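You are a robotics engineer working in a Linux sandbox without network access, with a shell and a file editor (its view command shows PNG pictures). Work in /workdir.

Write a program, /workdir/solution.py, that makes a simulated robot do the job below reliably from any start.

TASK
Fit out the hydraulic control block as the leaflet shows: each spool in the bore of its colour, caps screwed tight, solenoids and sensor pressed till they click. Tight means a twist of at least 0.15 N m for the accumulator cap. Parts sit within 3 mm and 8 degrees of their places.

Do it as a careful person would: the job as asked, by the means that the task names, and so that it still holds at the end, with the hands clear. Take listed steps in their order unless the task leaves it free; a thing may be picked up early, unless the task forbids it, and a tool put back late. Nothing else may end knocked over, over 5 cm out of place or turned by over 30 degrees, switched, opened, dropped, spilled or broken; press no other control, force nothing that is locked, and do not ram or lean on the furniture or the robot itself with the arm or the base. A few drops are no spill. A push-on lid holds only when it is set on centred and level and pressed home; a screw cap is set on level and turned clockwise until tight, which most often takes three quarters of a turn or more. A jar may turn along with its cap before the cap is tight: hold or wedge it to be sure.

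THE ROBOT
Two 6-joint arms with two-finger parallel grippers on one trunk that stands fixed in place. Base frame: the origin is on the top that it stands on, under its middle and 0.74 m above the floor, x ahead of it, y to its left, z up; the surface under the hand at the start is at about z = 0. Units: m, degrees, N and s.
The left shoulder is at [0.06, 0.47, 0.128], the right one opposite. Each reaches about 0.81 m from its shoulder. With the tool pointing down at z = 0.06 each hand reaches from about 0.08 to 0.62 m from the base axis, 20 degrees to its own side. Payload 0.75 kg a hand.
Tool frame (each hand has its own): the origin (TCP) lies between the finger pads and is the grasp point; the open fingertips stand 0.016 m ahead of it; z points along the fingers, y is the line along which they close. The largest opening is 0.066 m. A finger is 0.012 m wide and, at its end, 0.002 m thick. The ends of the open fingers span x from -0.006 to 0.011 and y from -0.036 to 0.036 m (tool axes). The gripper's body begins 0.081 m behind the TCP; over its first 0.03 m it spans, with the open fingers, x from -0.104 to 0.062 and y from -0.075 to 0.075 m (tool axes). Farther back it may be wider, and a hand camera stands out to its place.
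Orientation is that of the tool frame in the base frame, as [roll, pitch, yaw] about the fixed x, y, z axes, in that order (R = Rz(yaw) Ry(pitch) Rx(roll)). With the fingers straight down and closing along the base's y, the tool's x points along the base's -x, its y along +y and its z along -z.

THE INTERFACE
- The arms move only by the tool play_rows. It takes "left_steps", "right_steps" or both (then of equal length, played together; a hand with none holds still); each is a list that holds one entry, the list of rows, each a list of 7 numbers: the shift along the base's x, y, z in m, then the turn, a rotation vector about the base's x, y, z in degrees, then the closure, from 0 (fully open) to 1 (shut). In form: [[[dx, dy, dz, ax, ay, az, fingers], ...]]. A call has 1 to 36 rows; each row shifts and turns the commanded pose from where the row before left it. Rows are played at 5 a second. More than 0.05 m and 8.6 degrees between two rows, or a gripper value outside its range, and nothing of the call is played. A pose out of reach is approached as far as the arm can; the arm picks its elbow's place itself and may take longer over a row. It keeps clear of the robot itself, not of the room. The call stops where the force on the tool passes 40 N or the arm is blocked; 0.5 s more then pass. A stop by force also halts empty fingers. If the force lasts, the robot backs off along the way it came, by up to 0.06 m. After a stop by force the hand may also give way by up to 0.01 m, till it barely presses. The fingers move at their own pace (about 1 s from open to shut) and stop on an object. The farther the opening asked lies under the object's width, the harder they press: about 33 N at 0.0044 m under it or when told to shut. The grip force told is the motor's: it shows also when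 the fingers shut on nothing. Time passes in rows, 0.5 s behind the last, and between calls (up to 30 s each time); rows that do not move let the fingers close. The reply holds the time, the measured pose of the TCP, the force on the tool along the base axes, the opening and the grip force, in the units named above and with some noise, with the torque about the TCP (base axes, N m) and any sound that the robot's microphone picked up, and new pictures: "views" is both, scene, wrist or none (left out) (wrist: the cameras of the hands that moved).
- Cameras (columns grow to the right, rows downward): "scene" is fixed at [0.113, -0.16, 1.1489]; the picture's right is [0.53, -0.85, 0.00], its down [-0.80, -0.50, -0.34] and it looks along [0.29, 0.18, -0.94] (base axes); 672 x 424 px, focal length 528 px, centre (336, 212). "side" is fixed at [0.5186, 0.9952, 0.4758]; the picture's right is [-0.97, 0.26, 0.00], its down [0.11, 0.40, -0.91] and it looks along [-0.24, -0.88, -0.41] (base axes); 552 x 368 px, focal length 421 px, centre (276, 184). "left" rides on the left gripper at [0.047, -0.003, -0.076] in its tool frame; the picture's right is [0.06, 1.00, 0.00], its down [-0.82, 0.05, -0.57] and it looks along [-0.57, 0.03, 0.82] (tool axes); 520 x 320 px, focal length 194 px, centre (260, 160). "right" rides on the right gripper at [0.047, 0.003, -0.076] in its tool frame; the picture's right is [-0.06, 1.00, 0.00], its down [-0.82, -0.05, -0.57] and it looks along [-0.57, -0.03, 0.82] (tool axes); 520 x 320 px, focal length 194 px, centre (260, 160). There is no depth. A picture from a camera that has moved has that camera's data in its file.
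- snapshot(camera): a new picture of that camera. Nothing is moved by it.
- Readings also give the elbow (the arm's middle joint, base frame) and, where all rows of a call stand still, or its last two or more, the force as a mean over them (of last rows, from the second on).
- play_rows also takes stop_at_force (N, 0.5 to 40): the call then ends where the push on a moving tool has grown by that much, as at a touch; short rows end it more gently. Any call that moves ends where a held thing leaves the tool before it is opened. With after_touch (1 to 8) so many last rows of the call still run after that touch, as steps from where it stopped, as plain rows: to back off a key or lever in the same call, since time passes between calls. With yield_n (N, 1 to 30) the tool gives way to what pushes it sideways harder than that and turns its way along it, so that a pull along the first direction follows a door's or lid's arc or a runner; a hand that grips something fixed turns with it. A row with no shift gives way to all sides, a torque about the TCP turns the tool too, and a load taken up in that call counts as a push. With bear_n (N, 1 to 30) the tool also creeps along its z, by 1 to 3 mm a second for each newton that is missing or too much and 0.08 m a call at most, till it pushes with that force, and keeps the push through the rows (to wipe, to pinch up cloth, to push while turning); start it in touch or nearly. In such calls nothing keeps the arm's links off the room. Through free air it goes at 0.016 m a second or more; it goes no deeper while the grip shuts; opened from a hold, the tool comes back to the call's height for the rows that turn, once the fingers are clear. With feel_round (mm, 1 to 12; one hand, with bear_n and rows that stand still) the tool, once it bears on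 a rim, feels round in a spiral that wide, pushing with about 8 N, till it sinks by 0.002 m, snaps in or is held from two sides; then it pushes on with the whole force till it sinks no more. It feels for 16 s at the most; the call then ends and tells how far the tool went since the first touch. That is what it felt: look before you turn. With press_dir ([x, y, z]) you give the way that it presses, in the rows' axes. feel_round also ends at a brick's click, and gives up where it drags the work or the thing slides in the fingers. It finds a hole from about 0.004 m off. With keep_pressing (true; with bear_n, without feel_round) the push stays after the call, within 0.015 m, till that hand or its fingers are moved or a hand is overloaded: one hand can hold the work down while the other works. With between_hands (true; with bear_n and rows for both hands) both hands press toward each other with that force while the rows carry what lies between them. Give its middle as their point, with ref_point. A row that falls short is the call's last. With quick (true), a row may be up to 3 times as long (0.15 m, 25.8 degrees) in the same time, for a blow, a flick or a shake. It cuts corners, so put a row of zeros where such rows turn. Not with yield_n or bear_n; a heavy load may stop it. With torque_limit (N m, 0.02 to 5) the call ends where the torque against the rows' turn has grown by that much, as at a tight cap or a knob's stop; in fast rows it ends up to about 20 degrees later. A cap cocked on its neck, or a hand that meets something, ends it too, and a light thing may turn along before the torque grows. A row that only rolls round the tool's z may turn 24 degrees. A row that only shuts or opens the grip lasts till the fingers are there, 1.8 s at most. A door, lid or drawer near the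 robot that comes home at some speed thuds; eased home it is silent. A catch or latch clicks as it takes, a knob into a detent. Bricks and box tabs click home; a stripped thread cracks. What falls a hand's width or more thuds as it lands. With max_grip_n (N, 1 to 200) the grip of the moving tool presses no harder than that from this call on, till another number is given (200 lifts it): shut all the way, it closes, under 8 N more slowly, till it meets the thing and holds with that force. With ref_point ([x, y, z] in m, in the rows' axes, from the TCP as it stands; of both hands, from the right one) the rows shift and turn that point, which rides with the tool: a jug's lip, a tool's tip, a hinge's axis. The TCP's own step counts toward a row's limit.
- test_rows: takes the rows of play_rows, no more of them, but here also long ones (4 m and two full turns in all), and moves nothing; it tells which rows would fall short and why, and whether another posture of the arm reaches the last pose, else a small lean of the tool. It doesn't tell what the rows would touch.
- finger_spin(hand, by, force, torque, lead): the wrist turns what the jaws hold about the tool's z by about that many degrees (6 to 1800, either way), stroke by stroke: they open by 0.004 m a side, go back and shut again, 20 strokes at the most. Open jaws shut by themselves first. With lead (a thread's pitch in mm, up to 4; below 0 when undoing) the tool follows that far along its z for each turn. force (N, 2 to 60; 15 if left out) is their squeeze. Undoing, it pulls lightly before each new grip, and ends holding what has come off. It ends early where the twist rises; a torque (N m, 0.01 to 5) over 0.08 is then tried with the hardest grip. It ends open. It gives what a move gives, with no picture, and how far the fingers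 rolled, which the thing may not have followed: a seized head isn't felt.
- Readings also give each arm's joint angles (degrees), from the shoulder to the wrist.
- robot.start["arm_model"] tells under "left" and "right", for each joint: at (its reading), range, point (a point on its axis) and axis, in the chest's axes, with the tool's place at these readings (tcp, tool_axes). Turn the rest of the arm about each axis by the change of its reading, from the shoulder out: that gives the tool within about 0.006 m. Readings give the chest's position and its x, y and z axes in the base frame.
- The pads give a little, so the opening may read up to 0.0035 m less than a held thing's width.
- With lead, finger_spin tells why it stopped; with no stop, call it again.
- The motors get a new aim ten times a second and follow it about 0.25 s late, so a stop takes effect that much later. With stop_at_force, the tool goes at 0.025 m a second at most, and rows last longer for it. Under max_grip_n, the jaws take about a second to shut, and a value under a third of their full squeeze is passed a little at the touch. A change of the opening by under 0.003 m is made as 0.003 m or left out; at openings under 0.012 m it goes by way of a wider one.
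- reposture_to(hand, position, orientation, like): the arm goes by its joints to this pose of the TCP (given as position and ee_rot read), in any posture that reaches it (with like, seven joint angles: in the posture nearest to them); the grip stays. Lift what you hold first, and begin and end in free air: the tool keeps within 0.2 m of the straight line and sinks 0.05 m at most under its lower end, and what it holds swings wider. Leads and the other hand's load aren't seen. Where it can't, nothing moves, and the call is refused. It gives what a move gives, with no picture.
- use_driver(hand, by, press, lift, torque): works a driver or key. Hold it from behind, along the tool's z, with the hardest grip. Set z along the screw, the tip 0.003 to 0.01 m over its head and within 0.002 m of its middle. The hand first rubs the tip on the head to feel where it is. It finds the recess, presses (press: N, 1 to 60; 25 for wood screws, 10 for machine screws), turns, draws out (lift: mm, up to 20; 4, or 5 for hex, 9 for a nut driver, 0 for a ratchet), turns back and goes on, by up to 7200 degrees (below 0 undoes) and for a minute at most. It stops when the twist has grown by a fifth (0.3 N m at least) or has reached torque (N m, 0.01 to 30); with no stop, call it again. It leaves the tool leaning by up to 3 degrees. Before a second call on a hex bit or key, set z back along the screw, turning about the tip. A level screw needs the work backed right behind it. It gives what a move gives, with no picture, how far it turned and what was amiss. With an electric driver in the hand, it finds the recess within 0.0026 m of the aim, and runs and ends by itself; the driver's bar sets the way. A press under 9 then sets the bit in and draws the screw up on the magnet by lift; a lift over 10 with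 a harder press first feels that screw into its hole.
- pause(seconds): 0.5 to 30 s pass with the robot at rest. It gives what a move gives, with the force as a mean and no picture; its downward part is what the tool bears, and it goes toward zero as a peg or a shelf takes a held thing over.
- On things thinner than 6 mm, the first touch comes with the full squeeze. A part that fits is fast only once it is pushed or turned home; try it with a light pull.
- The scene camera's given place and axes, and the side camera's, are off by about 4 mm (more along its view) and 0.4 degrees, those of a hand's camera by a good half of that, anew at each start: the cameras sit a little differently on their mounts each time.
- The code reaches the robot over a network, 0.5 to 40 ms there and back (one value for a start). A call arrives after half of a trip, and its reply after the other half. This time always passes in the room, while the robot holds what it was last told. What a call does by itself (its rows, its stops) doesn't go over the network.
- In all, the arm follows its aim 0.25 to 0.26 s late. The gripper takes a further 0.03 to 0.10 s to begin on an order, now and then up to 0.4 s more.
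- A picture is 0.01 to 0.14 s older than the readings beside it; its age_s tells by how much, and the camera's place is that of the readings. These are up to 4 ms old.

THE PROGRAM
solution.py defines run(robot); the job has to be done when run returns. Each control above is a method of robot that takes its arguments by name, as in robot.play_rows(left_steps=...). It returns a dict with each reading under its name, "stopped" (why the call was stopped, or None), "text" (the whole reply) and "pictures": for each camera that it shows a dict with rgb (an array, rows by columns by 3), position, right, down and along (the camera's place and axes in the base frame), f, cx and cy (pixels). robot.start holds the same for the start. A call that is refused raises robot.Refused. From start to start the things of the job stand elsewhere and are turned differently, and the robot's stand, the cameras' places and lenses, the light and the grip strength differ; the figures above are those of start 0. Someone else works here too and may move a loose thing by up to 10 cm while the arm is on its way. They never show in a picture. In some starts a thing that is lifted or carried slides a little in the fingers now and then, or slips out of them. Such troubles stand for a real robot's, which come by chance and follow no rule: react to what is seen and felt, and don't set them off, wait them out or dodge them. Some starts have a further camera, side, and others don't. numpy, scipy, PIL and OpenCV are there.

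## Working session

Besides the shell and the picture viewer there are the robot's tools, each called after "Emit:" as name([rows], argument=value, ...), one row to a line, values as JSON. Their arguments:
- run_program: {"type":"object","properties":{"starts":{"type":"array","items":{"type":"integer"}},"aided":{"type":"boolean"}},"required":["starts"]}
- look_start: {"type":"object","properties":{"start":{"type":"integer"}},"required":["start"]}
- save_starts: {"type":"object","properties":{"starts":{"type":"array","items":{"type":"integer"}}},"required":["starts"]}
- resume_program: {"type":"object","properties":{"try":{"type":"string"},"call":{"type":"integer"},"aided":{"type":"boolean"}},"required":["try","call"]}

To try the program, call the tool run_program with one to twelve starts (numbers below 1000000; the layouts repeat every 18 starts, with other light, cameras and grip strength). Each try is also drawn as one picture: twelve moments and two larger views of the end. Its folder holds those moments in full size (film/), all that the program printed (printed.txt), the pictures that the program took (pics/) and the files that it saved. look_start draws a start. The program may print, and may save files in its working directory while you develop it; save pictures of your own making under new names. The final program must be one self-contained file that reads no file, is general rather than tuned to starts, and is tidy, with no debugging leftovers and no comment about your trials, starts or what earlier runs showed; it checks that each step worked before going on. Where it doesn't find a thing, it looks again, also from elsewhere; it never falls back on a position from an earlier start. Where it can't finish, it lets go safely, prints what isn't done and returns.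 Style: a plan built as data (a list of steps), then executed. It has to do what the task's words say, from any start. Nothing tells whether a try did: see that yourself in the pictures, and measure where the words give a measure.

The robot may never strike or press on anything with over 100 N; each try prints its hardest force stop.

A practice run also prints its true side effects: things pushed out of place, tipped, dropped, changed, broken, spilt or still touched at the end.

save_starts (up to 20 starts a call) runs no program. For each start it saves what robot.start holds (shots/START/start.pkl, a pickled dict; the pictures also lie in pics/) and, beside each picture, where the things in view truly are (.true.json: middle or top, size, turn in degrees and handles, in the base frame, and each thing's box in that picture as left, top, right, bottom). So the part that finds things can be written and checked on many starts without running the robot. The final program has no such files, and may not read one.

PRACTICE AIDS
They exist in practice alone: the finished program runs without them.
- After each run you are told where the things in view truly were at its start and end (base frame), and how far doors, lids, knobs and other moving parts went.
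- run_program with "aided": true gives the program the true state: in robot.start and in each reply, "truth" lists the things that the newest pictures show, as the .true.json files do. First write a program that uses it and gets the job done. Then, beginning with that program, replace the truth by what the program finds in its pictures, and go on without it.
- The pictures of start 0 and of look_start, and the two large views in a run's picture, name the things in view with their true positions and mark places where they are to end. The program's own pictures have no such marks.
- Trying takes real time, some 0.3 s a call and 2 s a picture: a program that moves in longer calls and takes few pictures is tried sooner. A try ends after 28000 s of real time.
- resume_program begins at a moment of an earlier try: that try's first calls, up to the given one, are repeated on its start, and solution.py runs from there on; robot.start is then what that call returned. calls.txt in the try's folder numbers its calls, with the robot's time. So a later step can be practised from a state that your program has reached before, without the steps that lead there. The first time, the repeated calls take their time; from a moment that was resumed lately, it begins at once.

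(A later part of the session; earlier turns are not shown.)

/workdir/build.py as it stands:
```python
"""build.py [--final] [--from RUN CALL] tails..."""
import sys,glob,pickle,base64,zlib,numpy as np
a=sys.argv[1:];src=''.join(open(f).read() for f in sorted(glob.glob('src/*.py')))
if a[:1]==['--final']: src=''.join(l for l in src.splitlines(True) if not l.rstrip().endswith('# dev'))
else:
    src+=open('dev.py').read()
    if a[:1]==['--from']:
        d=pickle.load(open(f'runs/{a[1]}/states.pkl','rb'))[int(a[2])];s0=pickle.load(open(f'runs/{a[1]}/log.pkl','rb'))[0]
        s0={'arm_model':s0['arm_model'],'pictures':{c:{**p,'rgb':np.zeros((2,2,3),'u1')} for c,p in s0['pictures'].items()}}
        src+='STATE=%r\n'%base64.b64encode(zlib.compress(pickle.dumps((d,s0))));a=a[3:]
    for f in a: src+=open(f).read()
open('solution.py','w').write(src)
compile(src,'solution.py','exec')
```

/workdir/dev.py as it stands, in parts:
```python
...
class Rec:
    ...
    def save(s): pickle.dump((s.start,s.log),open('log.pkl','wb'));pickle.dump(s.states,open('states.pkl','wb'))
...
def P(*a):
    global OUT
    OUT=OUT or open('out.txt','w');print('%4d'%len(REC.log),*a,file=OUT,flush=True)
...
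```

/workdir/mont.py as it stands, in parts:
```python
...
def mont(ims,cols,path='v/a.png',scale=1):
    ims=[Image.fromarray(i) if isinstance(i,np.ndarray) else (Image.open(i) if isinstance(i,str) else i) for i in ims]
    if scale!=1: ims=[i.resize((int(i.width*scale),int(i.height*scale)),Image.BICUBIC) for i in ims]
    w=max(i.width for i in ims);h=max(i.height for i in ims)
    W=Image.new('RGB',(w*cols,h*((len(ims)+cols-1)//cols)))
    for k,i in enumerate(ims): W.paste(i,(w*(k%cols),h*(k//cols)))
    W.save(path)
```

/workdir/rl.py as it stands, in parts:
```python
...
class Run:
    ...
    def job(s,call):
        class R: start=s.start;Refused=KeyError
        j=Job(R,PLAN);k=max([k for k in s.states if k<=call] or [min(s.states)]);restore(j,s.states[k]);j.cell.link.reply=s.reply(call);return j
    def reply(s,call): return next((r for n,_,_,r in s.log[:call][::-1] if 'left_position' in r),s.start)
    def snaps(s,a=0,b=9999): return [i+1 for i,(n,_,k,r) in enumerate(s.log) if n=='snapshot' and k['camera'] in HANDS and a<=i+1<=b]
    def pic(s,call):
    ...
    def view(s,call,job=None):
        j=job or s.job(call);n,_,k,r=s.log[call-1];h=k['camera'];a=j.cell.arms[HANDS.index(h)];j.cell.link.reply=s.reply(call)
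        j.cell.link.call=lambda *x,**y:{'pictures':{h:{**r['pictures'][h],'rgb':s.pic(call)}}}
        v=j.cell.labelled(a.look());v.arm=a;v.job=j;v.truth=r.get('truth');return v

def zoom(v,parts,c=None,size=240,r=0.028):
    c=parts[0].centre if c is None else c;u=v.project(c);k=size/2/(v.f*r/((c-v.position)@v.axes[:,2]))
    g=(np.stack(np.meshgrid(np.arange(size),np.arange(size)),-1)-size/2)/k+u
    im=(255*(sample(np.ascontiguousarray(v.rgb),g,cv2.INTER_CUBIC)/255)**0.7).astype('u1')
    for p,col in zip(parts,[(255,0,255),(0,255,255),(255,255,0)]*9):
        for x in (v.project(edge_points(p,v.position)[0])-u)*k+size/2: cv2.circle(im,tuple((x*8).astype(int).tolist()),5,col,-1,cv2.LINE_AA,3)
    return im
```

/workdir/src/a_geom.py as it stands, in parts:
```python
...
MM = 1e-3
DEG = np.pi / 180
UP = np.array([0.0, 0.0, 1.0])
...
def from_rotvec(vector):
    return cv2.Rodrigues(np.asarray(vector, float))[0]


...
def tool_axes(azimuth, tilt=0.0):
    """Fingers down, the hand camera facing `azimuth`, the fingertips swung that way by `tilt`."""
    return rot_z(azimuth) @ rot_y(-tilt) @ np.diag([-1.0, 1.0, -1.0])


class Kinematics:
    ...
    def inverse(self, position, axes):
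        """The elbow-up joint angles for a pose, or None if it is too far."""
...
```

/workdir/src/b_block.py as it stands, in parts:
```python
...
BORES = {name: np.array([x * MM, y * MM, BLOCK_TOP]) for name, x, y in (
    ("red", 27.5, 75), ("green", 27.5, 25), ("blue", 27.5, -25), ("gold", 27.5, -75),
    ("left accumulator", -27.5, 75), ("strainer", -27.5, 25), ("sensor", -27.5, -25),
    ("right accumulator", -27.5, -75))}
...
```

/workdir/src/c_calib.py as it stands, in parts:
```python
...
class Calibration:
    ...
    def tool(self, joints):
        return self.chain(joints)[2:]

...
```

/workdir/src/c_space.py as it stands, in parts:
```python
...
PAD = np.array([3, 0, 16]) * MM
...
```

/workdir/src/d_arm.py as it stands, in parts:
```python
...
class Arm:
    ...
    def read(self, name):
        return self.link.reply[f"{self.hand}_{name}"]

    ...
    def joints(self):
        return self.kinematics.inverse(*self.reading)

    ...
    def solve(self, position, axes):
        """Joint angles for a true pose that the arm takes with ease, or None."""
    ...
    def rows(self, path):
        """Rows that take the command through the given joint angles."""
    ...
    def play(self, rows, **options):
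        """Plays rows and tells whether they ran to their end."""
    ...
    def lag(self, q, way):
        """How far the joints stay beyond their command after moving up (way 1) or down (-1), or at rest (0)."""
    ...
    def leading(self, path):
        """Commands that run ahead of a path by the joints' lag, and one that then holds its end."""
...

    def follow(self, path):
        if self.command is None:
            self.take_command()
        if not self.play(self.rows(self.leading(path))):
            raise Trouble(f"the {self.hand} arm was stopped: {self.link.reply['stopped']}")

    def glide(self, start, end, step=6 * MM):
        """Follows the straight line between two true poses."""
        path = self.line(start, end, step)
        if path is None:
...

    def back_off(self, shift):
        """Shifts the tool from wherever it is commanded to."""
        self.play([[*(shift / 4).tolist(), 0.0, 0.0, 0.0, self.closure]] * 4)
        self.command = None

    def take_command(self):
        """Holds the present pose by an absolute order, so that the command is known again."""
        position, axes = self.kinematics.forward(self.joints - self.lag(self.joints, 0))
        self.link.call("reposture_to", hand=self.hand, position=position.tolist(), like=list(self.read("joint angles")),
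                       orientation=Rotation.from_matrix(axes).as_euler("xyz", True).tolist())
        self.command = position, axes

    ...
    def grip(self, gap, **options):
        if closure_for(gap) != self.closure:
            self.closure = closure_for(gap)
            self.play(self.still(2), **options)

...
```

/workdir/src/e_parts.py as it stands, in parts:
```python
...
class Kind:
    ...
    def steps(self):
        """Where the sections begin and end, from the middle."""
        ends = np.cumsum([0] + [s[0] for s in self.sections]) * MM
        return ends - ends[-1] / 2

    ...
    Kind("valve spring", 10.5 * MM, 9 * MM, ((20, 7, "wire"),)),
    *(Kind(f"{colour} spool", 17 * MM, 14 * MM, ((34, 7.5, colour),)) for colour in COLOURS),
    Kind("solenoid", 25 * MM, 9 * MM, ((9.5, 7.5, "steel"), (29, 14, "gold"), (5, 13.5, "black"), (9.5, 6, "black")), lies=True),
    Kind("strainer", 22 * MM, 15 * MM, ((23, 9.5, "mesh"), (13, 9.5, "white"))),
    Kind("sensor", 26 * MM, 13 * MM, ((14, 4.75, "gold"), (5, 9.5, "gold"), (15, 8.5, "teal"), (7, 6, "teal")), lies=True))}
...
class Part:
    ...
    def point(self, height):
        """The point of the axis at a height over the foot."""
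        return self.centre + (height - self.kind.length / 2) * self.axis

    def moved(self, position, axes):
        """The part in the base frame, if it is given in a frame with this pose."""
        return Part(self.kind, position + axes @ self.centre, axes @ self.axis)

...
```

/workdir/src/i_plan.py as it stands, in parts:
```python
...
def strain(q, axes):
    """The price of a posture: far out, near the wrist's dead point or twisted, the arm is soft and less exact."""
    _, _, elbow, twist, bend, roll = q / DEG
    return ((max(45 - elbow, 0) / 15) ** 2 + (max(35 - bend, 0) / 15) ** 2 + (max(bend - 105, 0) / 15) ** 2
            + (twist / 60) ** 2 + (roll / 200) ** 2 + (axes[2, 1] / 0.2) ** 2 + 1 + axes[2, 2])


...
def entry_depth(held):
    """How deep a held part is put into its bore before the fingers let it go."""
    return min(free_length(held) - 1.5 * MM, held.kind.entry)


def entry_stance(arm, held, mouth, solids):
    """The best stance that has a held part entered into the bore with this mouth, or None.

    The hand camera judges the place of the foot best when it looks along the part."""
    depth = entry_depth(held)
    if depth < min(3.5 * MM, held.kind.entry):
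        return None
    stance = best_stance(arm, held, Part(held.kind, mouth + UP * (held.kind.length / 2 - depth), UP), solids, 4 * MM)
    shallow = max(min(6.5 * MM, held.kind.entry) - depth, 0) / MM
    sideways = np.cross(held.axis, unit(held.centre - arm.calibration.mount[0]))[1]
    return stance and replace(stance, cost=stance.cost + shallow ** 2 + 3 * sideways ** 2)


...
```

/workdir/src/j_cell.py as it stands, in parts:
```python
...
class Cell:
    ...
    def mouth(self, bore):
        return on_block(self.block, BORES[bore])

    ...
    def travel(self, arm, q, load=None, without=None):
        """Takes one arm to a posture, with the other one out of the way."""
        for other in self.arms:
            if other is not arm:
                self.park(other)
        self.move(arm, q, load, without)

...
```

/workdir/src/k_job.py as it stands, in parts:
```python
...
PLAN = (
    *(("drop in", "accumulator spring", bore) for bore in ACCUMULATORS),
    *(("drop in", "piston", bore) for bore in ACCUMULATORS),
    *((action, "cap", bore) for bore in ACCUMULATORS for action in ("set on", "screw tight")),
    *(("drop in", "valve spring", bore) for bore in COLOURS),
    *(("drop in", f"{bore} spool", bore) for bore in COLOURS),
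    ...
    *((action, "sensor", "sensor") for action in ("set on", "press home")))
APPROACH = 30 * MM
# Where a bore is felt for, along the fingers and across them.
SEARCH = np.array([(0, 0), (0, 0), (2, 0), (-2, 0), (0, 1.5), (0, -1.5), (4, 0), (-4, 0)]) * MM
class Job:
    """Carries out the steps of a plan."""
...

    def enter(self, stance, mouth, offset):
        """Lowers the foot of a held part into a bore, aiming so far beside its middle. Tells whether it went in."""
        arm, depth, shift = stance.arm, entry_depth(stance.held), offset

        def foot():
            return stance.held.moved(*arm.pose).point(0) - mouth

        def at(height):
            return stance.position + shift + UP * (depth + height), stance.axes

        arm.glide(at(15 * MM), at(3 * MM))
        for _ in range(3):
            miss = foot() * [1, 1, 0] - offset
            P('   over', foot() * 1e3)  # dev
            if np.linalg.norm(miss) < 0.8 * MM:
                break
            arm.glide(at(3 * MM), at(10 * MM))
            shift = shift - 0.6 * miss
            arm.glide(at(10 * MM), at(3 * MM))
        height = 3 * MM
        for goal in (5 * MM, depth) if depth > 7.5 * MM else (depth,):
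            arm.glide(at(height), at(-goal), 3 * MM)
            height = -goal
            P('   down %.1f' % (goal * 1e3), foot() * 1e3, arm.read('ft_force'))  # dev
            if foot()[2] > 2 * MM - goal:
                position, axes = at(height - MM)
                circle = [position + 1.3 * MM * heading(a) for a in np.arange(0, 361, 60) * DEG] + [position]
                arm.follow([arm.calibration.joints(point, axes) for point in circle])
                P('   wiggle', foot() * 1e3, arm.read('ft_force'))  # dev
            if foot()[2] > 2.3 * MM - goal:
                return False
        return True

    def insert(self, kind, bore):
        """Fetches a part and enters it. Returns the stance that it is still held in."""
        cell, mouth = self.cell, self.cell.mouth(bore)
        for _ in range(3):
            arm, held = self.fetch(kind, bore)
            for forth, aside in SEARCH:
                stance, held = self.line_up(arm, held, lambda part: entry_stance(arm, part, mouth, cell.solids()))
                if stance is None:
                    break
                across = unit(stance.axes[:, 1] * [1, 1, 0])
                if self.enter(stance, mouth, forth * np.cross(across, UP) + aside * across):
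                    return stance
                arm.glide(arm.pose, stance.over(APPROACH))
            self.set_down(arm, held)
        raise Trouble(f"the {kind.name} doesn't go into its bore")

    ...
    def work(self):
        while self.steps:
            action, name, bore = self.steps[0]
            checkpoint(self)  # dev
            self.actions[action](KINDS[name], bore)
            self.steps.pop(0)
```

Emit:
resume_program(try="015_start0", call=171, aided=true)

```text
start 0: the program ran to its end; ended at 373 s after 49 calls; force stops 0; side effects: none; picture: runs/016_start0/film.png
truly, at the start (base frame, m): valve spring middle [0.432, 0.517, 0.01], turned 69.0 degrees; red spool middle [0.507, 0.418, 0.017], turned -40.0 degrees; valve spring middle [0.618, 0.271, 0.01], turned -29.0 degrees; green spool middle [0.274, 0.301, 0.017], turned 58.0 degrees; valve spring middle [0.192, 0.188, 0.01], turned -171.0 degrees; blue spool middle [0.356, 0.541, 0.017], turned 148.0 degrees; valve spring middle [0.271, 0.145, 0.01], turned 42.0 degrees; gold spool middle [0.252, 0.025, 0.017], turned -82.0 degrees; accumulator spring middle [0.303, 0.184, 0.011], turned 165.0 degrees; accumulator piston middle [0.14, 0.287, 0.008], turned 96.0 degrees; accumulator spring middle [0.549, 0.456, 0.011], turned 24.0 degrees; accumulator piston middle [0.253, 0.512, 0.008], turned -50.0 degrees; oil strainer middle [0.469, -0.399, 0.018], turned 177.0 degrees; shift solenoid middle [0.186, 0.069, 0.014], turned 36.0 degrees; shift solenoid middle [0.148, -0.062, 0.014], turned 132.0 degrees; shift solenoid middle [0.48, -0.139, 0.014], turned -106.0 degrees
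truly, at the end (base frame, m): valve spring middle [0.432, 0.517, 0.01], turned 69.0 degrees; red spool middle [0.507, 0.418, 0.017], turned -40.0 degrees; valve spring middle [0.618, 0.271, 0.01], turned -29.0 degrees; green spool middle [0.274, 0.301, 0.017], turned 58.0 degrees; valve spring middle [0.192, 0.188, 0.01], turned -171.0 degrees; blue spool middle [0.356, 0.541, 0.017], turned 148.0 degrees; valve spring middle [0.271, 0.145, 0.01], turned 42.0 degrees; gold spool middle [0.252, 0.025, 0.017], turned -82.0 degrees; accumulator spring middle [0.353, 0.126, 0.041], turned 165.0 degrees; accumulator piston middle [0.14, 0.287, 0.008], turned 96.0 degrees; accumulator spring middle [0.549, 0.456, 0.011], turned 24.0 degrees; accumulator piston middle [0.353, 0.125, 0.06], turned -103.0 degrees; oil strainer middle [0.469, -0.399, 0.018], turned 177.0 degrees; shift solenoid middle [0.186, 0.069, 0.014], turned 36.0 degrees; shift solenoid middle [0.148, -0.062, 0.014], turned 132.0 degrees; shift solenoid middle [0.48, -0.139, 0.014], turned -106.0 degrees
EXC
```

```bash
cd /workdir && cut -c1-300 runs/016_start0/out.txt
```

```text
   0 == ('set on', 'cap', 'left accumulator') t282 real280
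   0   plan ('right', array([ 520., -223.,    9.]), -30.0, np.float64(1.1), None)
   7    found cap [ 520. -221.   10.] z1.00 s0.77
   7   plan ('right', array([ 520., -221.,   10.]), -30.0, np.float64(1.1), None)
  10   last look 0.55 polish [ 0.21  0.76 -0.12] [0.33 0.43 0.01]
  12   grip: miss [0.68 0.93 0.81] gap 0.0287
  15   held [ 3.21  0.   17.54] -29.5 -> [ 2.95 -0.23 18.08] -29.8 fit 32 
  16    over [-0.05 -0.26 -2.59]
  17    down 5.0 [ 0.02 -0.18 -2.71] [-1.4, -2.5, -0.2]
  18    wiggle [ 0.02 -0.12 -2.67] [-1.4, -0.9, 0.4]
  21   held [ 2.95 -0.23 18.08] -29.8 -> [ 3.73 -0.23 18.89] -30.1 fit 29 
  22    over [-0.16 -1.05  0.04]
  24    over [ 0.58 -0.47  0.66]
  25    down 5.0 [ 0.74 -0.32  0.5 ] [-2.9, -8.4, -6.8]
  26    wiggle [0.88 0.16 0.43] [0.2, 1.9, 2.5]
  29   held [ 3.73 -0.23 18.89] -30.1 -> [ 2.59 -0.23 19.03] -30.4 fit 31 
  30    over [-1.07 -1.85 -0.14]
  31    down 5.0 [-1.02 -1.69 -0.28] [2.7, 5.8, 7.1]
  32    wiggle [-0.98 -1.69 -0.28] [1.4, 3.0, 1.7]
  35   held [ 2.59 -0.23 19.03] -30.4 -> [ 3.29 -0.23 19.36] -30.7 fit 30 
  36    over [ 0.04 -0.5   0.07]
  38    over [1.47 0.57 4.14]
  39    down 5.0 [2.2  3.4  3.11] [-2.1, -4.2, 1.5]
  40    wiggle [1.74 2.52 3.85] [-5.1, -10.0, -2.4]
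  43   held [ 3.29 -0.23 19.36] -30.7 -> [ 3.23 -0.23 19.99] -30.7 fit 28 
  44    over [-0.1  -1.    0.88]
  45      ! play_rows {'stopped': 'stopped in row 4 (right hand): the held thing left the tool; the commanded pose is now the measured one', 'stopped in row 4 (right hand)': 'the held thing left the tool; the commanded pose is now the measured one'}
  45 TROUBLE the right arm was stopped: stopped in row 4 (right hand): the held thing left the tool; the commanded pose is now the measured one
  49 == ('screw tight', 'cap', 'left accumulator') t373 real492
  49 Traceback (most recent call last):
  File "solution.py", line 1856, in run
    experiment(job)
    ~~~~~~~~~~^^^^^
  File "solution.py", line 1865, in experiment
    try: job.work()
         ~~~~~~~~^^
  File "solution.py", line 1801, in work
    self.actions[action](KINDS[name], bore)
    ~~~~~~~~~~~~~~~~~~~~^^^^^^^^^^^^^^^^^^^
  File "solution.py", line 1776, in screw_tight
    stance = self.grasp_fitted(bore, [Part(kind, (PAD[2] + kind.grip - kind.length / 2) * UP, -UP)])
  File "solution.py", line 1762, in grasp_fitted
    cell, part = self.cell, self.cell.fitted[bore]
                            ~~~~~~~~~~~~~~~~^^^^^^
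KeyError: 'left accumulator'
```

```bash
cd /workdir && cat > t1.py <<'E'
exec(open('rl.py').read())
R=Run('016');j=R.job(1);a=j.cell.arms[1];m=j.cell.mouth('left accumulator')
for c in range(13,49):
    j.cell.link.reply=R.reply(c);n,_,k,r=R.log[c-1]
    if n!='snapshot': p,A=a.pose;print(c,n,(p+A@PAD-m)*1e3,'dz %.1f'%(1e3*sum(x[2] for x in k['right_steps'][0])) if 'right_steps' in k else '',a.gap,a.read('ft_force'))
ims=[]
for c in R.snaps(13,49):
    v=R.view(c);p,A=v.arm.calibration.tool(v.joints);ims.append(zoom(v,[],p+A@PAD,240,0.04))
mont(ims,5)
E
python3 t1.py
```

```text
13 play_rows [ 169.23 -344.51  -40.23] dz 29.9 0.0287 [10.5, 7.8, -1.2]
14 play_rows [-0.06 -1.43 29.15] dz 79.9 0.0287 [6.0, 13.4, 1.0]
16 play_rows [-0.61 -0.96  9.25] dz -21.5 0.0287 [2.9, 8.6, -0.6]
17 play_rows [-0.57 -0.94  9.13] dz -8.0 0.0287 [-1.4, -2.5, -0.2]
18 play_rows [-0.58 -0.91  9.17] dz -1.0 0.0287 [-1.4, -0.9, 0.4]
19 play_rows [-0.76 -1.86 35.99] dz 31.0 0.0287 [-2.8, -6.4, -3.5]
20 play_rows [-0.16 -0.46 38.19] dz -0.0 0.0287 [2.6, 6.5, 0.5]
22 play_rows [-1.61 -2.49 12.18] dz -21.9 0.0287 [0.9, 3.5, 1.5]
23 play_rows [-1.32 -2.59 17.58] dz 7.0 0.0287 [-0.9, -2.2, -2.5]
24 play_rows [-0.87 -1.92 12.8 ] dz -7.0 0.0287 [3.2, 8.4, 2.8]
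25 play_rows [-0.77 -1.92 12.61] dz -8.0 0.0287 [-2.9, -8.4, -6.8]
26 play_rows [-0.63 -1.44 12.54] dz -1.0 0.0287 [0.2, 1.9, 2.5]
27 play_rows [-1.44 -1.45 38.38] dz 30.9 0.0287 [4.1, 7.8, 1.3]
28 play_rows [-2.53 -2.81 31.63] dz -0.0 0.0287 [-2.7, -3.2, -4.2]
30 play_rows [-1.83 -2.7  12.68] dz -21.5 0.0287 [5.2, 12.2, 5.0]
31 play_rows [-1.86 -2.67 12.53] dz -8.0 0.0287 [2.7, 5.8, 7.1]
32 play_rows [-1.81 -2.71 12.53] dz -1.0 0.0287 [1.4, 3.0, 1.7]
33 play_rows [-2.26 -1.39 38.61] dz 31.1 0.0287 [2.1, 4.7, 1.4]
34 play_rows [-0.88 -0.92 39.19] dz -0.0 0.0287 [2.8, 8.7, 1.6]
36 play_rows [-1.23 -1.83 12.83] dz -22.1 0.0287 [-1.9, -3.7, 0.3]
37 play_rows [-1.03 -0.72 20.31] dz 7.0 0.0283 [-1.3, -3.5, -3.4]
38 play_rows [ 0.11 -0.83 16.88] dz -6.9 0.0283 [-4.3, -8.2, -3.8]
39 play_rows [ 0.78  1.79 15.82] dz -8.0 0.0283 [-2.1, -4.2, 1.5]
40 play_rows [ 0.36  0.89 16.56] dz -1.0 0.0283 [-5.1, -10.0, -2.4]
41 play_rows [-2.27 -1.04 36.52] dz 30.8 0.0283 [1.1, 2.4, -0.4]
42 play_rows [-1.89 -2.11 38.22] dz -0.0 0.0283 [-3.1, -8.6, -2.6]
44 play_rows [-1.67 -2.57 14.19] dz -21.5 0.0283 [2.7, 9.0, 5.5]
45 play_rows [-0.21 -1.64 28.67] dz 7.0 0.0 [-2.6, -5.1, -1.8]
46 play_rows [-0.22 -1.61 28.8 ]  0.0 [-2.7, -4.8, -1.7]
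47 play_rows [-0.21 -1.51 29.  ]  0.0 [-2.3, -2.4, -0.9]
48 play_rows [-0.21 -1.64 28.77] dz 0.0 0.0446 [2.7, 6.2, 2.6]
```

View /workdir/v/a.png

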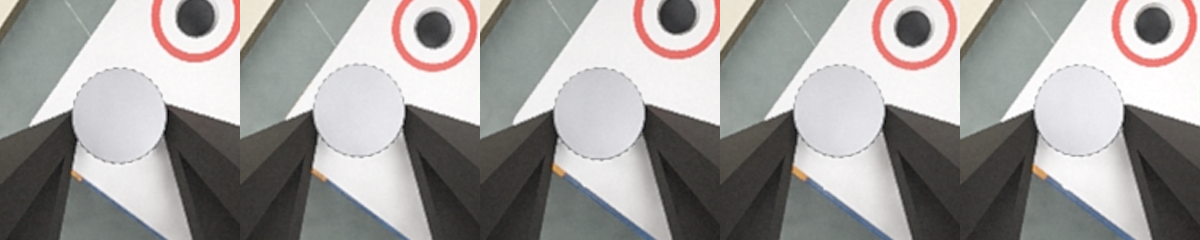

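```bash
cd /workdir && ls runs/016_start0/film runs/016_start0/pics | tr '\n' ' '; cat > t1.py <<'E'
exec(open('rl.py').read())
R=Run('016');j=R.job(1);a=j.cell.arms[1];cmd=None
for c,(n,_,k,r) in enumerate(R.log,1):
    if n=='reposture_to' and k['hand']=='right': cmd=[np.array(k['position']),Rotation.from_euler('xyz',k['orientation'],True).as_matrix()]
    if n=='play_rows' and 'right_steps' in k and cmd:
        Q=[]
        for x in k['right_steps'][0]: cmd=[cmd[0]+x[:3],from_rotvec(np.radians(x[3:6]))@cmd[1]];Q.append(a.kinematics.inverse(*cmd))
        j.cell.link.reply=r
        if 12<c<45: print(c,(a.joints/DEG).round(1) if c==14 else '',(a.joints-Q[-2])/DEG,(a.joints-Q[-1])/DEG)
q=a.joints;print(a.lag(q,0)/DEG,(a.lag(q,0)-a.lag(q,1))/DEG)
import glob;f=sorted(glob.glob(R.dir+'/film/*'))[-1];im=Image.open(f);print(im.size);im.crop((230,120,450,300)).resize((660,540),Image.BICUBIC).save('v/a.png')
E
python3 t1.py
```

```text
runs/016_start0/film: 00_0s.png 01_23s.png 02_44s.png 03_67s.png 04_86s.png 05_106s.png 06_133s.png 07_160s.png 08_224s.png 09_266s.png 10_319s.png 11_373s.png  runs/016_start0/pics: 201_left.json 201_left.png 206_right.json 206_right.png 208_right.json 208_right.png 212_right.json 212_right.png 218_right.json 218_right.png 224_right.json 224_right.png 233_right.json 233_right.png 239_right.json 239_right.png 248_right.json 248_right.png 13  [ 0.04  3.26  0.94  0.36 -0.64  0.18] [ 0.04  2.05  0.47  0.21 -0.34  0.03]
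14 [  66.8   48.    40.1  -10.4   67.2 -146.7] [-0.27  3.52 -0.05  0.31  0.43 -0.13] [-0.1   2.31  0.42  0.16  0.13  0.02]
16  [-0.22  1.12 -0.33  0.42  0.54 -0.52] [-0.05  2.32  0.14  0.27  0.24 -0.37]
17  [-0.04  0.63 -0.8   0.48  1.14 -0.65] [-0.04  1.83 -0.33  0.33  0.84 -0.5 ]
18  [-0.2   2.91 -0.73  0.42  1.09 -0.46] [-0.03  1.7  -0.26  0.27  0.79 -0.31]
19  [-0.07  2.85  1.03  0.14 -0.08 -0.02] [-0.07  1.65  0.56  0.29  0.22 -0.17]
20  [-0.23  1.71  0.66  0.35  0.41 -0.28] [-0.06  1.71  0.19  0.2   0.11 -0.13]
22  [-0.16  0.55  0.33  0.12  0.24 -0.22] [ 0.01  1.75  0.8  -0.03 -0.06 -0.07]
23  [-0.1   3.03  1.37  0.11 -0.5   0.15] [-0.1   1.83  0.9   0.26 -0.2   0.  ]
24  [-0.2   0.62  0.11  0.1   0.39  0.  ] [-0.03  1.82  0.58 -0.05  0.09  0.15]
25  [-0.09 -0.39  0.75  0.19 -0.1  -0.4 ] [-0.09  0.81  1.22  0.04 -0.4  -0.25]
26  [-0.22  2.18  0.25  0.12  0.26 -0.21] [-0.05  0.98  0.72 -0.03 -0.04 -0.06]
27  [ 0.    0.67  0.29 -0.01  0.28  0.01] [ 0.    1.87 -0.18  0.14  0.58 -0.14]
28  [-0.01  3.    0.58  0.27  0.22 -0.28] [-0.01  1.8   1.05  0.27 -0.08 -0.13]
30  [-0.2   0.77 -0.04  0.17  0.37 -0.36] [-0.03  1.97  0.43  0.02  0.07 -0.21]
31  [-0.01 -0.03  0.18  0.07  0.3  -0.36] [-0.01  1.16  0.65 -0.08  0.   -0.21]
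32  [-0.22  2.15  0.42  0.17  0.09 -0.37] [-0.05  0.96  0.89  0.02 -0.21 -0.22]
33  [ 0.01  0.06  1.52  0.26 -0.5  -0.1 ] [ 0.01  1.26  1.05  0.41 -0.2  -0.25]
34  [-0.    0.47  0.69  0.31 -0.04 -0.3 ] [-0.    1.67  0.22  0.16  0.26 -0.15]
36  [ 0.01  0.48  0.33  0.47  0.58 -0.25] [ 0.01  1.68  0.8   0.32  0.28 -0.1 ]
37  [ 0.05  2.87  1.3   0.03 -0.35  0.3 ] [ 0.05  1.67  0.83  0.18 -0.05  0.15]
38  [ 0.21 -0.02  0.68  0.17  0.3  -0.04] [0.04 1.18 1.15 0.02 0.   0.11]
39  [ 0.01 -0.32  0.22  0.32  0.04 -0.34] [ 0.01  0.88  0.69  0.17 -0.26 -0.19]
40  [-0.22  1.72  0.54  0.57  0.06 -0.45] [-0.05  0.51  1.01  0.42 -0.24 -0.3 ]
41  [-0.14  3.    0.85  0.15 -0.21  0.06] [ 0.03  1.81  0.38  0.3   0.09 -0.09]
42  [-0.01  2.91  0.2   0.41  0.51 -0.22] [-0.01  1.71  0.2   0.26  0.51 -0.07]
44  [ 0.29  0.61  0.1   0.12  0.28 -0.08] [ 0.12  1.81  0.57 -0.03 -0.02  0.07]
[0.   1.68 0.42 0.09 0.06 0.  ] [0.17 1.19 0.47 0.15 0.3  0.15]
(640, 400)
```

View /workdir/v/a.png

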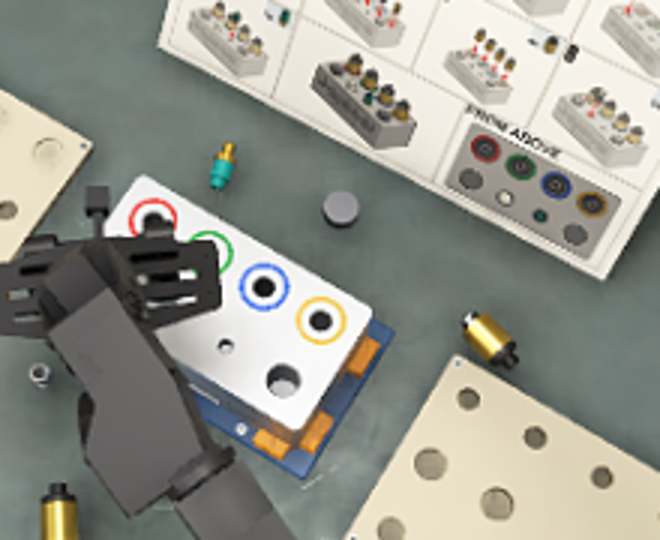

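```bash
cd /workdir && python3 - <<'E'
s=open('src/d_arm.py').read()
s=s.replace('''    def follow(self, path):
        if self.command is None:
            self.take_command()
        if not self.play(self.rows(self.leading(path))):
''','''    def follow(self, path):
        """Goes through joint angles, and slows down before the end so as not to swing past it."""
        if self.command is None:
            self.take_command()
        *_, before, end = self.joints, *path
        halvings = np.arange(1, np.log2(max(np.abs(end - before).max() / (0.07 * DEG), 1)) / 1.3)
        path = [*path[:-1], *(end + (before - end) * 0.4 ** k for k in halvings), end]
        if not self.play(self.rows(self.leading(path))):
''')
s=s.replace('''    def back_off(self''','''    def swung(self, q, point, height):
        """The posture in which the shoulder alone has brought a point of the tool frame to a height, and that point."""
        for _ in range(3):
            position, axes = self.calibration.tool(q)
            place = position + axes @ point
            q = q + np.eye(6)[1] * (place[2] - height) / np.hypot(*(place - self.kinematics.shoulder)[:2])
        return q, place

    def swing(self, point, height):
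        """Moves the shoulder alone, which keeps the other joints just where their friction holds them."""
        start = self.joints
        end = self.swung(start, point, height)[0]
        self.follow(list(np.linspace(start, end, int(abs(end - start)[1] / (0.3 * DEG)) + 2)[1:]))

    def centre(self, point, target):
        """Nudges the wrist till a swing of the shoulder would bring a point of the tool frame to the target."""
        for _ in range(6):
            q = self.joints
            place, *beside = (self.swung(q + step, point, target[2])[1][:2] for step in (0, *np.eye(6)[3:5] * DEG))
            P('    miss', (place - target[:2]) * 1e3)  # dev
            if np.linalg.norm(place - target[:2]) < 0.45 * MM:
                break
            turns = np.linalg.solve((beside - place).T, target[:2] - place)
            self.follow([q + np.clip(turns, -2, 2) @ np.eye(6)[3:5] * DEG * 0.85])

    def back_off(self''')
open('src/d_arm.py','w').write(s)
E
cat > x2.py <<'E'
def experiment(job):
    cell=job.cell;rng=np.random.default_rng(0);foot=np.array([0.003,0,0.026])
    for a in cell.arms:
        a.command=None;n=0
        while n<8:
            m=cell.mouth(rng.choice(list(BORES)))+UP*0.02;R=tool_axes(rng.uniform(-3,3),rng.choice([0,0,20,45])*DEG)
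            q=a.solve(m-R@foot,R)
            if q is None or strain(q,R)>2 or a.solve(m-R@foot+UP*0.025,R) is None: continue
            n+=1;q1=a.swung(q,foot,m[2]+0.012)[0];q0=a.swung(q,foot,m[2]+0.03)[0]
            def where(): p,A=a.pose;return (p+A@foot-m)*1e3
            cell.travel(a,q0);P(a.hand,(q/DEG).round(),'r%.2f'%np.hypot(*(m-a.kinematics.shoulder)[:2]),'z %.1f'%(where()[2]-30))
            a.swing(foot,m[2]+0.012);z=where()[2]-12
            a.centre(foot,m);z2=where()[2]-12;a.swing(foot,m[2]);w=where();a.swing(foot,m[2]-0.005);P('   z %.1f %.1f'%(z,z2),w,where()+[0,0,5])
E
python3 build.py --from 015_start0 171 x2.py
```

```text
(no output)
```

Emit:
resume_program(try="015_start0", call=171, aided=true)

```text
start 0: the program ran to its end; ended at 519 s after 111 calls; force stops 0; side effects: none; picture: runs/017_start0/film.png
truly, at the start (base frame, m): valve spring middle [0.432, 0.517, 0.01], turned 69.0 degrees; red spool middle [0.507, 0.418, 0.017], turned -40.0 degrees; valve spring middle [0.618, 0.271, 0.01], turned -29.0 degrees; green spool middle [0.274, 0.301, 0.017], turned 58.0 degrees; valve spring middle [0.192, 0.188, 0.01], turned -171.0 degrees; blue spool middle [0.356, 0.541, 0.017], turned 148.0 degrees; valve spring middle [0.271, 0.145, 0.01], turned 42.0 degrees; gold spool middle [0.252, 0.025, 0.017], turned -82.0 degrees; accumulator spring middle [0.303, 0.184, 0.011], turned 165.0 degrees; accumulator piston middle [0.14, 0.287, 0.008], turned 96.0 degrees; accumulator spring middle [0.549, 0.456, 0.011], turned 24.0 degrees; accumulator piston middle [0.253, 0.512, 0.008], turned -50.0 degrees; oil strainer middle [0.469, -0.399, 0.018], turned 177.0 degrees; shift solenoid middle [0.186,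 0.069, 0.014], turned 36.0 degrees; shift solenoid middle [0.148, -0.062, 0.014], turned 132.0 degrees; shift solenoid middle [0.48, -0.139, 0.014], turned -106.0 degrees
truly, at the end (base frame, m): valve spring middle [0.432, 0.517, 0.01], turned 69.0 degrees; red spool middle [0.507, 0.418, 0.017], turned -40.0 degrees; valve spring middle [0.618, 0.271, 0.01], turned -29.0 degrees; green spool middle [0.274, 0.301, 0.017], turned 58.0 degrees; valve spring middle [0.192, 0.188, 0.01], turned -171.0 degrees; blue spool middle [0.356, 0.541, 0.017], turned 148.0 degrees; valve spring middle [0.271, 0.145, 0.01], turned 42.0 degrees; gold spool middle [0.252, 0.025, 0.017], turned -82.0 degrees; accumulator piston middle [0.14, 0.287, 0.008], turned 96.0 degrees; accumulator spring middle [0.549, 0.456, 0.011], turned 24.0 degrees; accumulator piston middle [0.353, 0.125, 0.06], turned -103.0 degrees; oil strainer middle [0.469, -0.399, 0.018], turned 177.0 degrees; shift solenoid middle [0.186, 0.069, 0.014], turned 36.0 degrees; shift solenoid middle [0.148, -0.062, 0.014], turned 132.0 degrees; shift solenoid middle [0.48, -0.139, 0.014], turned -106.0 degrees; shift solenoid middle [0.501, -0.33, 0.014], turned 164.0 degrees
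```

```bash
cd /workdir && cut -c5-200 runs/017_start0/out.txt | tr -d '\n' | sed 's/ *miss */ /g; s/ \(left\|right\)/\n\1/g; s/  */ /g'
```

```text
left [ 54. 23. 81. 8. 58. -29.] r0.53 z -1.4 [-1.11 1.41] [-0.12 -0.3 ] z 2.2 2.5 [-0.11 0.11 0.62] [-0.13 0.16 1.1 ]
left [ 57. 31. 68. -16. 95. 136.] r0.45 z -0.1 [ 0.68 -1.38] [-0.57 0.29] [-0.39 0.15] z 1.2 2.3 [-0.02 -0.12 0.46] [ 0.17 -0.71 1. ]
left [ 51. 47. 39. 6. 112. -158.] r0.49 z -2.4 [ 1.32 -1.43] [ 0.64 -0.63] [ 0.41 -0.49] [ 0.09 -0.03] z 0.8 1.7 [ 0.28 -0.31 -1.47] [ 0.34 -0.29 0.35]
left [ 51. 29. 71. 17. 70. -66.] r0.53 z -2.5 [-0.82 0.02] [-0.13 0.68] [ 0.69 -0.64] [ 0.15 -0.18] z -0.1 0.0 [ 0.28 -0.15 0.09] [ 0.6 -0.23 0.38]
left [ 64. 20. 96. -52. 63. 102.] r0.49 z -2.0 [-0.66 -2. ] [-0.44 -1.46] [ 0.13 -1.21] [ 0.05 -0.85] [ 0.05 -0.84] [ 0.04 -0.84] z 0.3 2.0 [-0.26 -0.89 0.08] [-0.1 -0.99 0.79]
left [46. 28. 70. -2. 81. 19.] r0.49 z -0.8 [-0.5 -0.42] [-0.14 -0.85] [-0.04 -0.65] [-0.45 -0.11] [-0.41 -0.12] z -1.1 -2.1 [-0.26 -0.14 -0.29] [0.24 0.28 1.31]
left [ 54. 31. 68. -21. 86. 107.] r0.49 z 1.8 [ 0.28 -0.93] [-0.06 0.29] z 0.9 -0.1 [-0.06 0.32 0.31] [-0.07 0.37 0.65]
left [55. 29. 72. -7. 60. 16.] r0.56 z -2.8 [0.37 0.19] z 1.4 1.4 [ 0.49 -0.34 1.61] [0.09 0.06 1.27]
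right [50. 28. 73. 4. 60. 2.] r0.56 z 1.3 [-0.3 0.74] [-0.52 0.39] [-0.52 0.39] [-0.52 0.38] [-0.42 0.37] [-0.32 0.47] z 1.9 2.7 [-0.57 -0.48 1.77] [-1.05 -1.07 -0.21]
right [ 55. 38. 52. 4. 90. -17.] r0.53 z 2.8 [0.2 0.32] z 1.3 1.3 [ 1.02 0.93 -0.85] [0.98 0.69 1.88]
right [55. 38. 53. 4. 90. 31.] r0.53 z -3.0 [ 0.15 -0.98] [ 0.49 -0.4 ] [ 0.49 -0.5 ] [ 0.49 -0.51] [ 0.49 -0.4 ] [ 0.49 -0.4 ] z 1.3 2.2 [-0.11 -0.58 1.05] [-0.27 -0.73 0.56]
right [55. 38. 52. 4. 90. -0.] r0.53 z 0.9 [0.35 0.04] z -0.4 -0.4 [ 1.13 0.22 -0.42] [0.75 0.28 0.99]
right [ 55. 37. 54. 4. 89. -93.] r0.53 z 0.4 [1.17 0.5 ] [ 1.01 -0.04] [ 0.03 -0.75] [0.6 0.12] [-0. 0.01] z 2.1 -1.4 [ 0.48 0.05 -2.13] [0.55 0.09 0.06]
right [ 48. 49. 36. 22. 106. -115.] r0.53 z -1.4 [ 1.33 -0.12] [ 0.4 -0.3] [0.73 0.09] [ 0.19 -0.3 ] z 1.7 1.6 [ 0.58 -0.15 -0.7 ] [ 0.26 -0.63 2.59]
right [ 44. 34. 63. 21. 72. -54.] r0.56 z -2.8 [ 1.98 -2.01] [ 0.25 -0.84] [ 0.99 -0.34] [-0.37 0.21] z 3.3 7.4 [0.4 0.59 5.15] [0.79 0.5 1.38]
right [ 39. 40. 62. 50. 68. -83.] r0.60 z 1.5 [ 0.62 -0.34] [ 0.18 -0.16] z 1.2 2.6 [ 0.87 -0.33 3.75] [ 1.12 -0.94 3.61]
```

```bash
cd /workdir && python3 - <<'E'
s=open('src/k_job.py').read()
a=s.index("    def enter(self");b=s.index("    def insert(self")
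s=s[:a]+'''    def enter(self, stance, mouth, offset):
        """Lowers the foot of a held part into a bore, aiming so far beside its middle. Tells whether it went in."""
        arm, foot, depth = stance.arm, stance.held.point(0), entry_depth(stance.held)
        q = arm.calibration.joints(stance.position + offset + UP * (depth - CHAMFER), stance.axes)
        arm.follow([arm.swung(q, foot, mouth[2] + 12 * MM)[0]])
        arm.centre(foot, mouth + offset - UP * CHAMFER)
        for goal in (5 * MM, depth) if depth > 7.5 * MM else (depth,):
            for push in (0, 2 * MM, 4 * MM):
                arm.swing(foot, mouth[2] - goal - push)
                P('   down %.1f' % (goal * 1e3), (stance.held.moved(*arm.pose).point(0) - mouth) * 1e3, arm.read('ft_force'))  # dev
                if stance.held.moved(*arm.pose).point(0)[2] < mouth[2] - goal + 1.8 * MM:
                    break
            else:
                return False
        return True

'''+s[b:]
s=s.replace("APPROACH = 30 * MM\n","APPROACH, CHAMFER = 30 * MM, 1.5 * MM\n")
open('src/k_job.py','w').write(s)
s=open('src/i_plan.py').read()
s=s.replace('''    return stance and replace(stance, cost=stance.cost + shallow ** 2 + 3 * sideways ** 2)''','''    far = max(np.hypot(*(mouth - arm.kinematics.shoulder)[:2]) - 0.48, 0) / 0.08
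    return stance and replace(stance, cost=stance.cost + shallow ** 2 + 3 * sideways ** 2 + far ** 2)''')
open('src/i_plan.py','w').write(s)
s=open('src/e_parts.py').read()
s=s.replace('17 * MM, 14 * MM, ((34','17 * MM, 10 * MM, ((34').replace('22 * MM, 15 * MM,','22 * MM, 11 * MM,')
open('src/e_parts.py','w').write(s)
s=open('src/d_arm.py').read()
s=s.replace("            P('    miss', (place - target[:2]) * 1e3)  # dev\n","")
s=s.replace("        for _ in range(6):\n            q = self.joints\n            place, *beside","        for _ in range(4):\n            q = self.joints\n            place, *beside").replace("< 0.45 * MM","< 0.5 * MM")
open('src/d_arm.py','w').write(s)
E
cat > x1.py <<'E'
DEVPLAN=[s for s in PLAN if s[2]=='left accumulator' and s[1]=='cap']+[s for s in PLAN if s[2]=='red']+[s for s in PLAN if s[1] in('strainer','sensor')]
_enter=Job.enter
def enter(self,stance,mouth,offset):
    ok=_enter(self,stance,mouth,offset);return ok or stance.held.moved(*stance.arm.pose).point(0)[2]<mouth[2]-0.0022
Job.enter=enter
def experiment(job):
    for a in job.cell.arms: a.command=None
    while job.steps:
        try: job.work()
        except Exception as e:
            P('TROUBLE',repr(e));job.steps.pop(0)
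            for a in job.cell.arms: a.grip(0.045);a.back_off(UP*0.04)
E
python3 build.py --from 015_start0 171 x1.py
```

```text
(no output)
```

Emit:
resume_program(try="015_start0", call=171, aided=true)

```text
start 0: the program ran to its end; ended at 717 s after 187 calls; force stops 0; side effects: none; picture: runs/018_start0/film.png
truly, at the start (base frame, m): valve spring middle [0.432, 0.517, 0.01], turned 69.0 degrees; red spool middle [0.507, 0.418, 0.017], turned -40.0 degrees; valve spring middle [0.618, 0.271, 0.01], turned -29.0 degrees; green spool middle [0.274, 0.301, 0.017], turned 58.0 degrees; valve spring middle [0.192, 0.188, 0.01], turned -171.0 degrees; blue spool middle [0.356, 0.541, 0.017], turned 148.0 degrees; valve spring middle [0.271, 0.145, 0.01], turned 42.0 degrees; gold spool middle [0.252, 0.025, 0.017], turned -82.0 degrees; accumulator spring middle [0.303, 0.184, 0.011], turned 165.0 degrees; accumulator piston middle [0.14, 0.287, 0.008], turned 96.0 degrees; accumulator spring middle [0.549, 0.456, 0.011], turned 24.0 degrees; accumulator piston middle [0.253, 0.512, 0.008], turned -50.0 degrees; oil strainer middle [0.469, -0.399, 0.018], turned 177.0 degrees; shift solenoid middle [0.186, 0.069, 0.014], turned 36.0 degrees; shift solenoid middle [0.148, -0.062, 0.014], turned 132.0 degrees; shift solenoid middle [0.48, -0.139, 0.014], turned -106.0 degrees
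truly, at the end (base frame, m): valve spring middle [0.407, 0.124, 0.023], turned 53.0 degrees; red spool middle [0.407, 0.125, 0.05], turned -46.0 degrees; valve spring middle [0.618, 0.271, 0.01], turned -29.0 degrees; green spool middle [0.274, 0.301, 0.017], turned 58.0 degrees; valve spring middle [0.192, 0.188, 0.01], turned -171.0 degrees; blue spool middle [0.356, 0.541, 0.017], turned 148.0 degrees; valve spring middle [0.271, 0.145, 0.01], turned 42.0 degrees; gold spool middle [0.252, 0.025, 0.017], turned -82.0 degrees; accumulator piston middle [0.14, 0.287, 0.008], turned 96.0 degrees; accumulator spring middle [0.549, 0.456, 0.011], turned 24.0 degrees; oil strainer middle [0.353, 0.075, 0.072], turned -17.0 degrees; shift solenoid middle [0.186, 0.069, 0.014], turned 36.0 degrees; shift solenoid middle [0.19, -0.041, 0.014], turned -145.0 degrees; shift solenoid middle [0.48, -0.139, 0.014], turned -106.0 degrees; shift solenoid middle [0.501, -0.33, 0.014], turned 164.0 degrees; accumulator cap middle [0.516, -0.209, 0.01], turned 118.0 degrees
```

```bash
cd /workdir && cut -c1-330 runs/018_start0/out.txt | sed 's/np.float64//g; s/array//g; s/  */ /g'
```

```text
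 0 == ('set on', 'cap', 'left accumulator') t282 real0
 0 plan ('right', ([ 520., -223., 9.]), 10.0, (4.6), ([0.26, 0.08, 0.01]))
 7 found cap [ 520. -222. 10.] z1.00 s0.79
 7 plan ('right', ([ 520., -222., 10.]), 10.0, (4.6), ([0.26, 0.08, 0.01]))
 10 last look 0.77 polish [ 0.07 0.18 -0.32] [-0.37 0.01 -0. ]
 12 grip: miss [-1.09 0.61 1.46] gap 0.0289
 14 ! play_rows {'stopped': 'stopped in row 5 (right hand): the held thing left the tool; the commanded pose is now the measured one', 'stopped in row 5 (right hand)': 'the held thing left the tool; the commanded pose is now the measured one'}
 14 TROUBLE Trouble('the right arm was stopped: stopped in row 5 (right hand): the held thing left the tool; the commanded pose is now the measured one')
 18 == ('screw tight', 'cap', 'left accumulator') t321 real64
 18 TROUBLE KeyError('left accumulator')
 20 == ('drop in', 'valve spring', 'red') t324 real68
 20 plan ('left', ([430., 514., 10.]), -20.0, (0.2), None)
 28 found valve spring [430. 515. 10.] z1.00 s0.89
 28 plan ('left', ([430., 515., 10.]), -20.0, (0.2), None)
 31 last look 0.86 polish [ 0.16 -0.32 -0.29] [-0.52 0.52 -0.01]
 33 grip: miss [0.72 0.35 0.4 ] gap 0.0129
 36 held [ 3.23 -0. 17.07] -20.3 -> [ 3.77 -0.16 16.22] -20.3 fit 52 true [ 2.43 1.18 17.04] tilt 1 (mine 0)
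 38 down 6.4 [-1.05 0.35 -6.13] [2.1, -2.8, 0.2]
 40 after 0.0
 43 truth [('valve spring', [1.1, 0.3, -53.0], 0)]
 43 == ('drop in', 'red spool', 'red') t374 real155
 43 plan ('left', ([504., 415., 18.]), -20.0, (0.2), None)
 48 found red spool [505. 417. 17.] z1.00 s0.90
 48 plan ('left', ([505., 417., 17.]), -20.0, (0.2), None)
 51 last look 0.91 polish [ 0.06 -0.06 -0.07] [0.41 0.34 0. ]
 53 grip: miss [ 1.48 -0.77 0.23] gap 0.0141
 56 held [ 4.15 0. 16.79] -19.4 -> [ 5.16 -0.16 15.71] -19.7 fit 60 true [ 3.83 1.95 17.47] tilt 0 (mine 0)
 62 down 5.0 [-0.05 0. -5.23] [2.0, -3.1, 0.7]
 63 down 10.0 [-0.18 0.29 -7.86] [-7.4, 5.5, -3.0]
 64 down 10.0 [ -0.73 0.35 -12.59] [-4.6, 3.5, -2.9]
 66 after 0.0
 69 truth [('valve spring', [1.1, 0.3, -53.0], 0), ('red spool', [1.1, 1.3, -26.0], 0)]
 69 == ('set on', 'solenoid', 'red') t424 real244
 69 plan ('right', ([149., -65., 14.]), 110.0, (7.1), ([ 0.2 , -0.12, 0.01]))
 75 found solenoid [149. -65. 14.] z-0.01 s0.64
 75 plan ('right', ([149., -65., 14.]), 110.0, (7.1), ([ 0.2 , -0.12, 0.01]))
 78 last look 0.62 polish [-0.27 -0.16 -0.33] [0.02 0.02 0.82]
 80 grip: miss [ 0.46 1.33 -0.12] gap 0.0268
 81 ! play_rows {'stopped': 'stopped in row 10 (right hand): the held thing left the tool; the commanded pose is now the measured one', 'stopped in row 10 (right hand)': 'the held thing left the tool; the commanded pose is now the measured one'}
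 81 TROUBLE Trouble('the right arm was stopped: stopped in row 10 (right hand): the held thing left the tool; the commanded pose is now the measured one')
 85 == ('press home', 'solenoid', 'red') t468 real316
 85 TROUBLE KeyError('red')
 87 == ('drop in', 'strainer', 'strainer') t470 real320
 87 plan ('right', ([ 468., -401., 18.]), -20.0, (3.6), None)
 95 found strainer [ 469. -400. 17.] z1.00 s0.65
 95 plan ('right', ([ 469., -400., 17.]), -20.0, (3.6), None)
 98 last look 0.87 polish [-0.19 0.17 0.41] [ 0.41 -2.11 0.01]
 100 grip: miss [0.78 0.64 0.89] gap 0.0179
 104 held [ 2.43 -0. 20.65] -20.5 -> [ 3.3 -0.62 21.27] -19.3 fit 53 true [ 4.42 -0.82 21.18] tilt 0 (mine 1)
 108 down 5.0 [ 0.62 0.36 -1.86] [4.9, 9.0, 3.0]
 109 down 5.0 [ 1.38 0.8 -7.77] [2.9, 8.1, 0.3]
 110 down 11.0 [ 1.47 0.81 -8.77] [-3.4, -7.1, -2.4]
 111 down 11.0 [ 1.51 0.88 -10.31] [-2.4, -5.4, -1.5]
 113 after 0.0
 116 truth [('oil strainer', [1.9, 1.5, -4.0], 0)]
 116 == ('set on', 'sensor', 'sensor') t529 real421
 116 plan ('left', ([497., 118., 9.]), -90.0, (8.2), ([ 0.24, -0.06, 0.01]))
 123 found sensor [496. 119. 9.] z-0.01 s0.82
 123 plan ('left', ([496., 119., 9.]), -90.0, (8.2), ([ 0.24, -0.06, 0.01]))
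 126 last look 0.83 polish [ 0.49 0.36 -0.49] [ 0.21 -0.57 -1.6 ]
 128 grip: miss [-0.06 0.55 -1.1 ] gap 0.0156
 132 held [-3.08 -0. 14.86] -91.8 -> [-3.64 -0.27 15.92] -91.8 fit 38 
 135 plan ('left', ([240., -60., 10.]), -60.0, (3.6), None)
 140 found solenoid [199. -36. 14.] z0.00 s0.72; sensor [235. -58. 9.] z0.00 s0.87
 140 plan ('right', ([235., -58., 9.]), 90.0, (13.9), ([ 0.2 , -0.18, 0.01]))
 144 last look 0.83 polish [-0.23 -0.13 -0.92] [ 1.11 -0.11 -3.32]
 146 grip: miss [0.51 0.47 1. ] gap 0.015
 149 held [ 9.41 -0. 17.21] 93.4 -> [ 8.74 -0.38 18.67] 93.4 fit 45 
 152 plan ('left', ([ 200., -180., 10.]), -45.0, (2.7), None)
 155 found sensor [ 203. -182. 9.] z-0.00 s0.83
 155 plan ('left', ([ 203., -182., 9.]), -45.0, (2.7), None)
 158 last look 0.85 polish [-0.05 -0.3 -0.29] [-0.53 0.25 -1.69]
 160 grip: miss [ 0.7 -0.93 1.63] gap 0.0156
 164 held [ 0.88 -0. 20.84] -46.5 -> [ 0.76 0. 21.44] -47.1 fit 43 
 167 down 5.0 [-0.46 -0.18 -3.13] [-3.3, 3.7, -1.1]
 168 down 5.0 [ 0.22 -0.81 -2.93] [-7.0, 6.4, -1.9]
 169 down 5.0 [ 0.19 -1.16 -3.03] [0.2, 1.8, 1.1]
 172 truth []
 172 == ('press home', 'sensor', 'sensor') t688 real692
 177 grasp left -0.0 [-0.28 -0.78 1.16] 0.0 [57.89 40.47 47.98 -2.11 91.66 -2.27]
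 178 press 0 [ 0.32 -0.58 -1.94] [-2.7, 4.8, -1.9] 0.0
 179 press 1 [ 1.02 -1.48 -4.66] [2.2, -3.3, 2.4] 0.0
 180 press 2 [ 1.13 -1.68 -4.87] [-2.5, 4.6, 4.4] 0.0
 181 ! play_rows {'heard': 'snap'}
 181 press 3 [ 1.33 -1.87 -5.98] [-1.6, 2.7, 7.5] 0.0
 182 press 4 [ 1.23 -1.47 -5.9 ] [-6.0, 8.1, 3.7] 0.0
 183 press 5 [ 1.23 -1.37 -5.92] [-6.3, 9.5, 6.4] 0.0
 187 truth []
```

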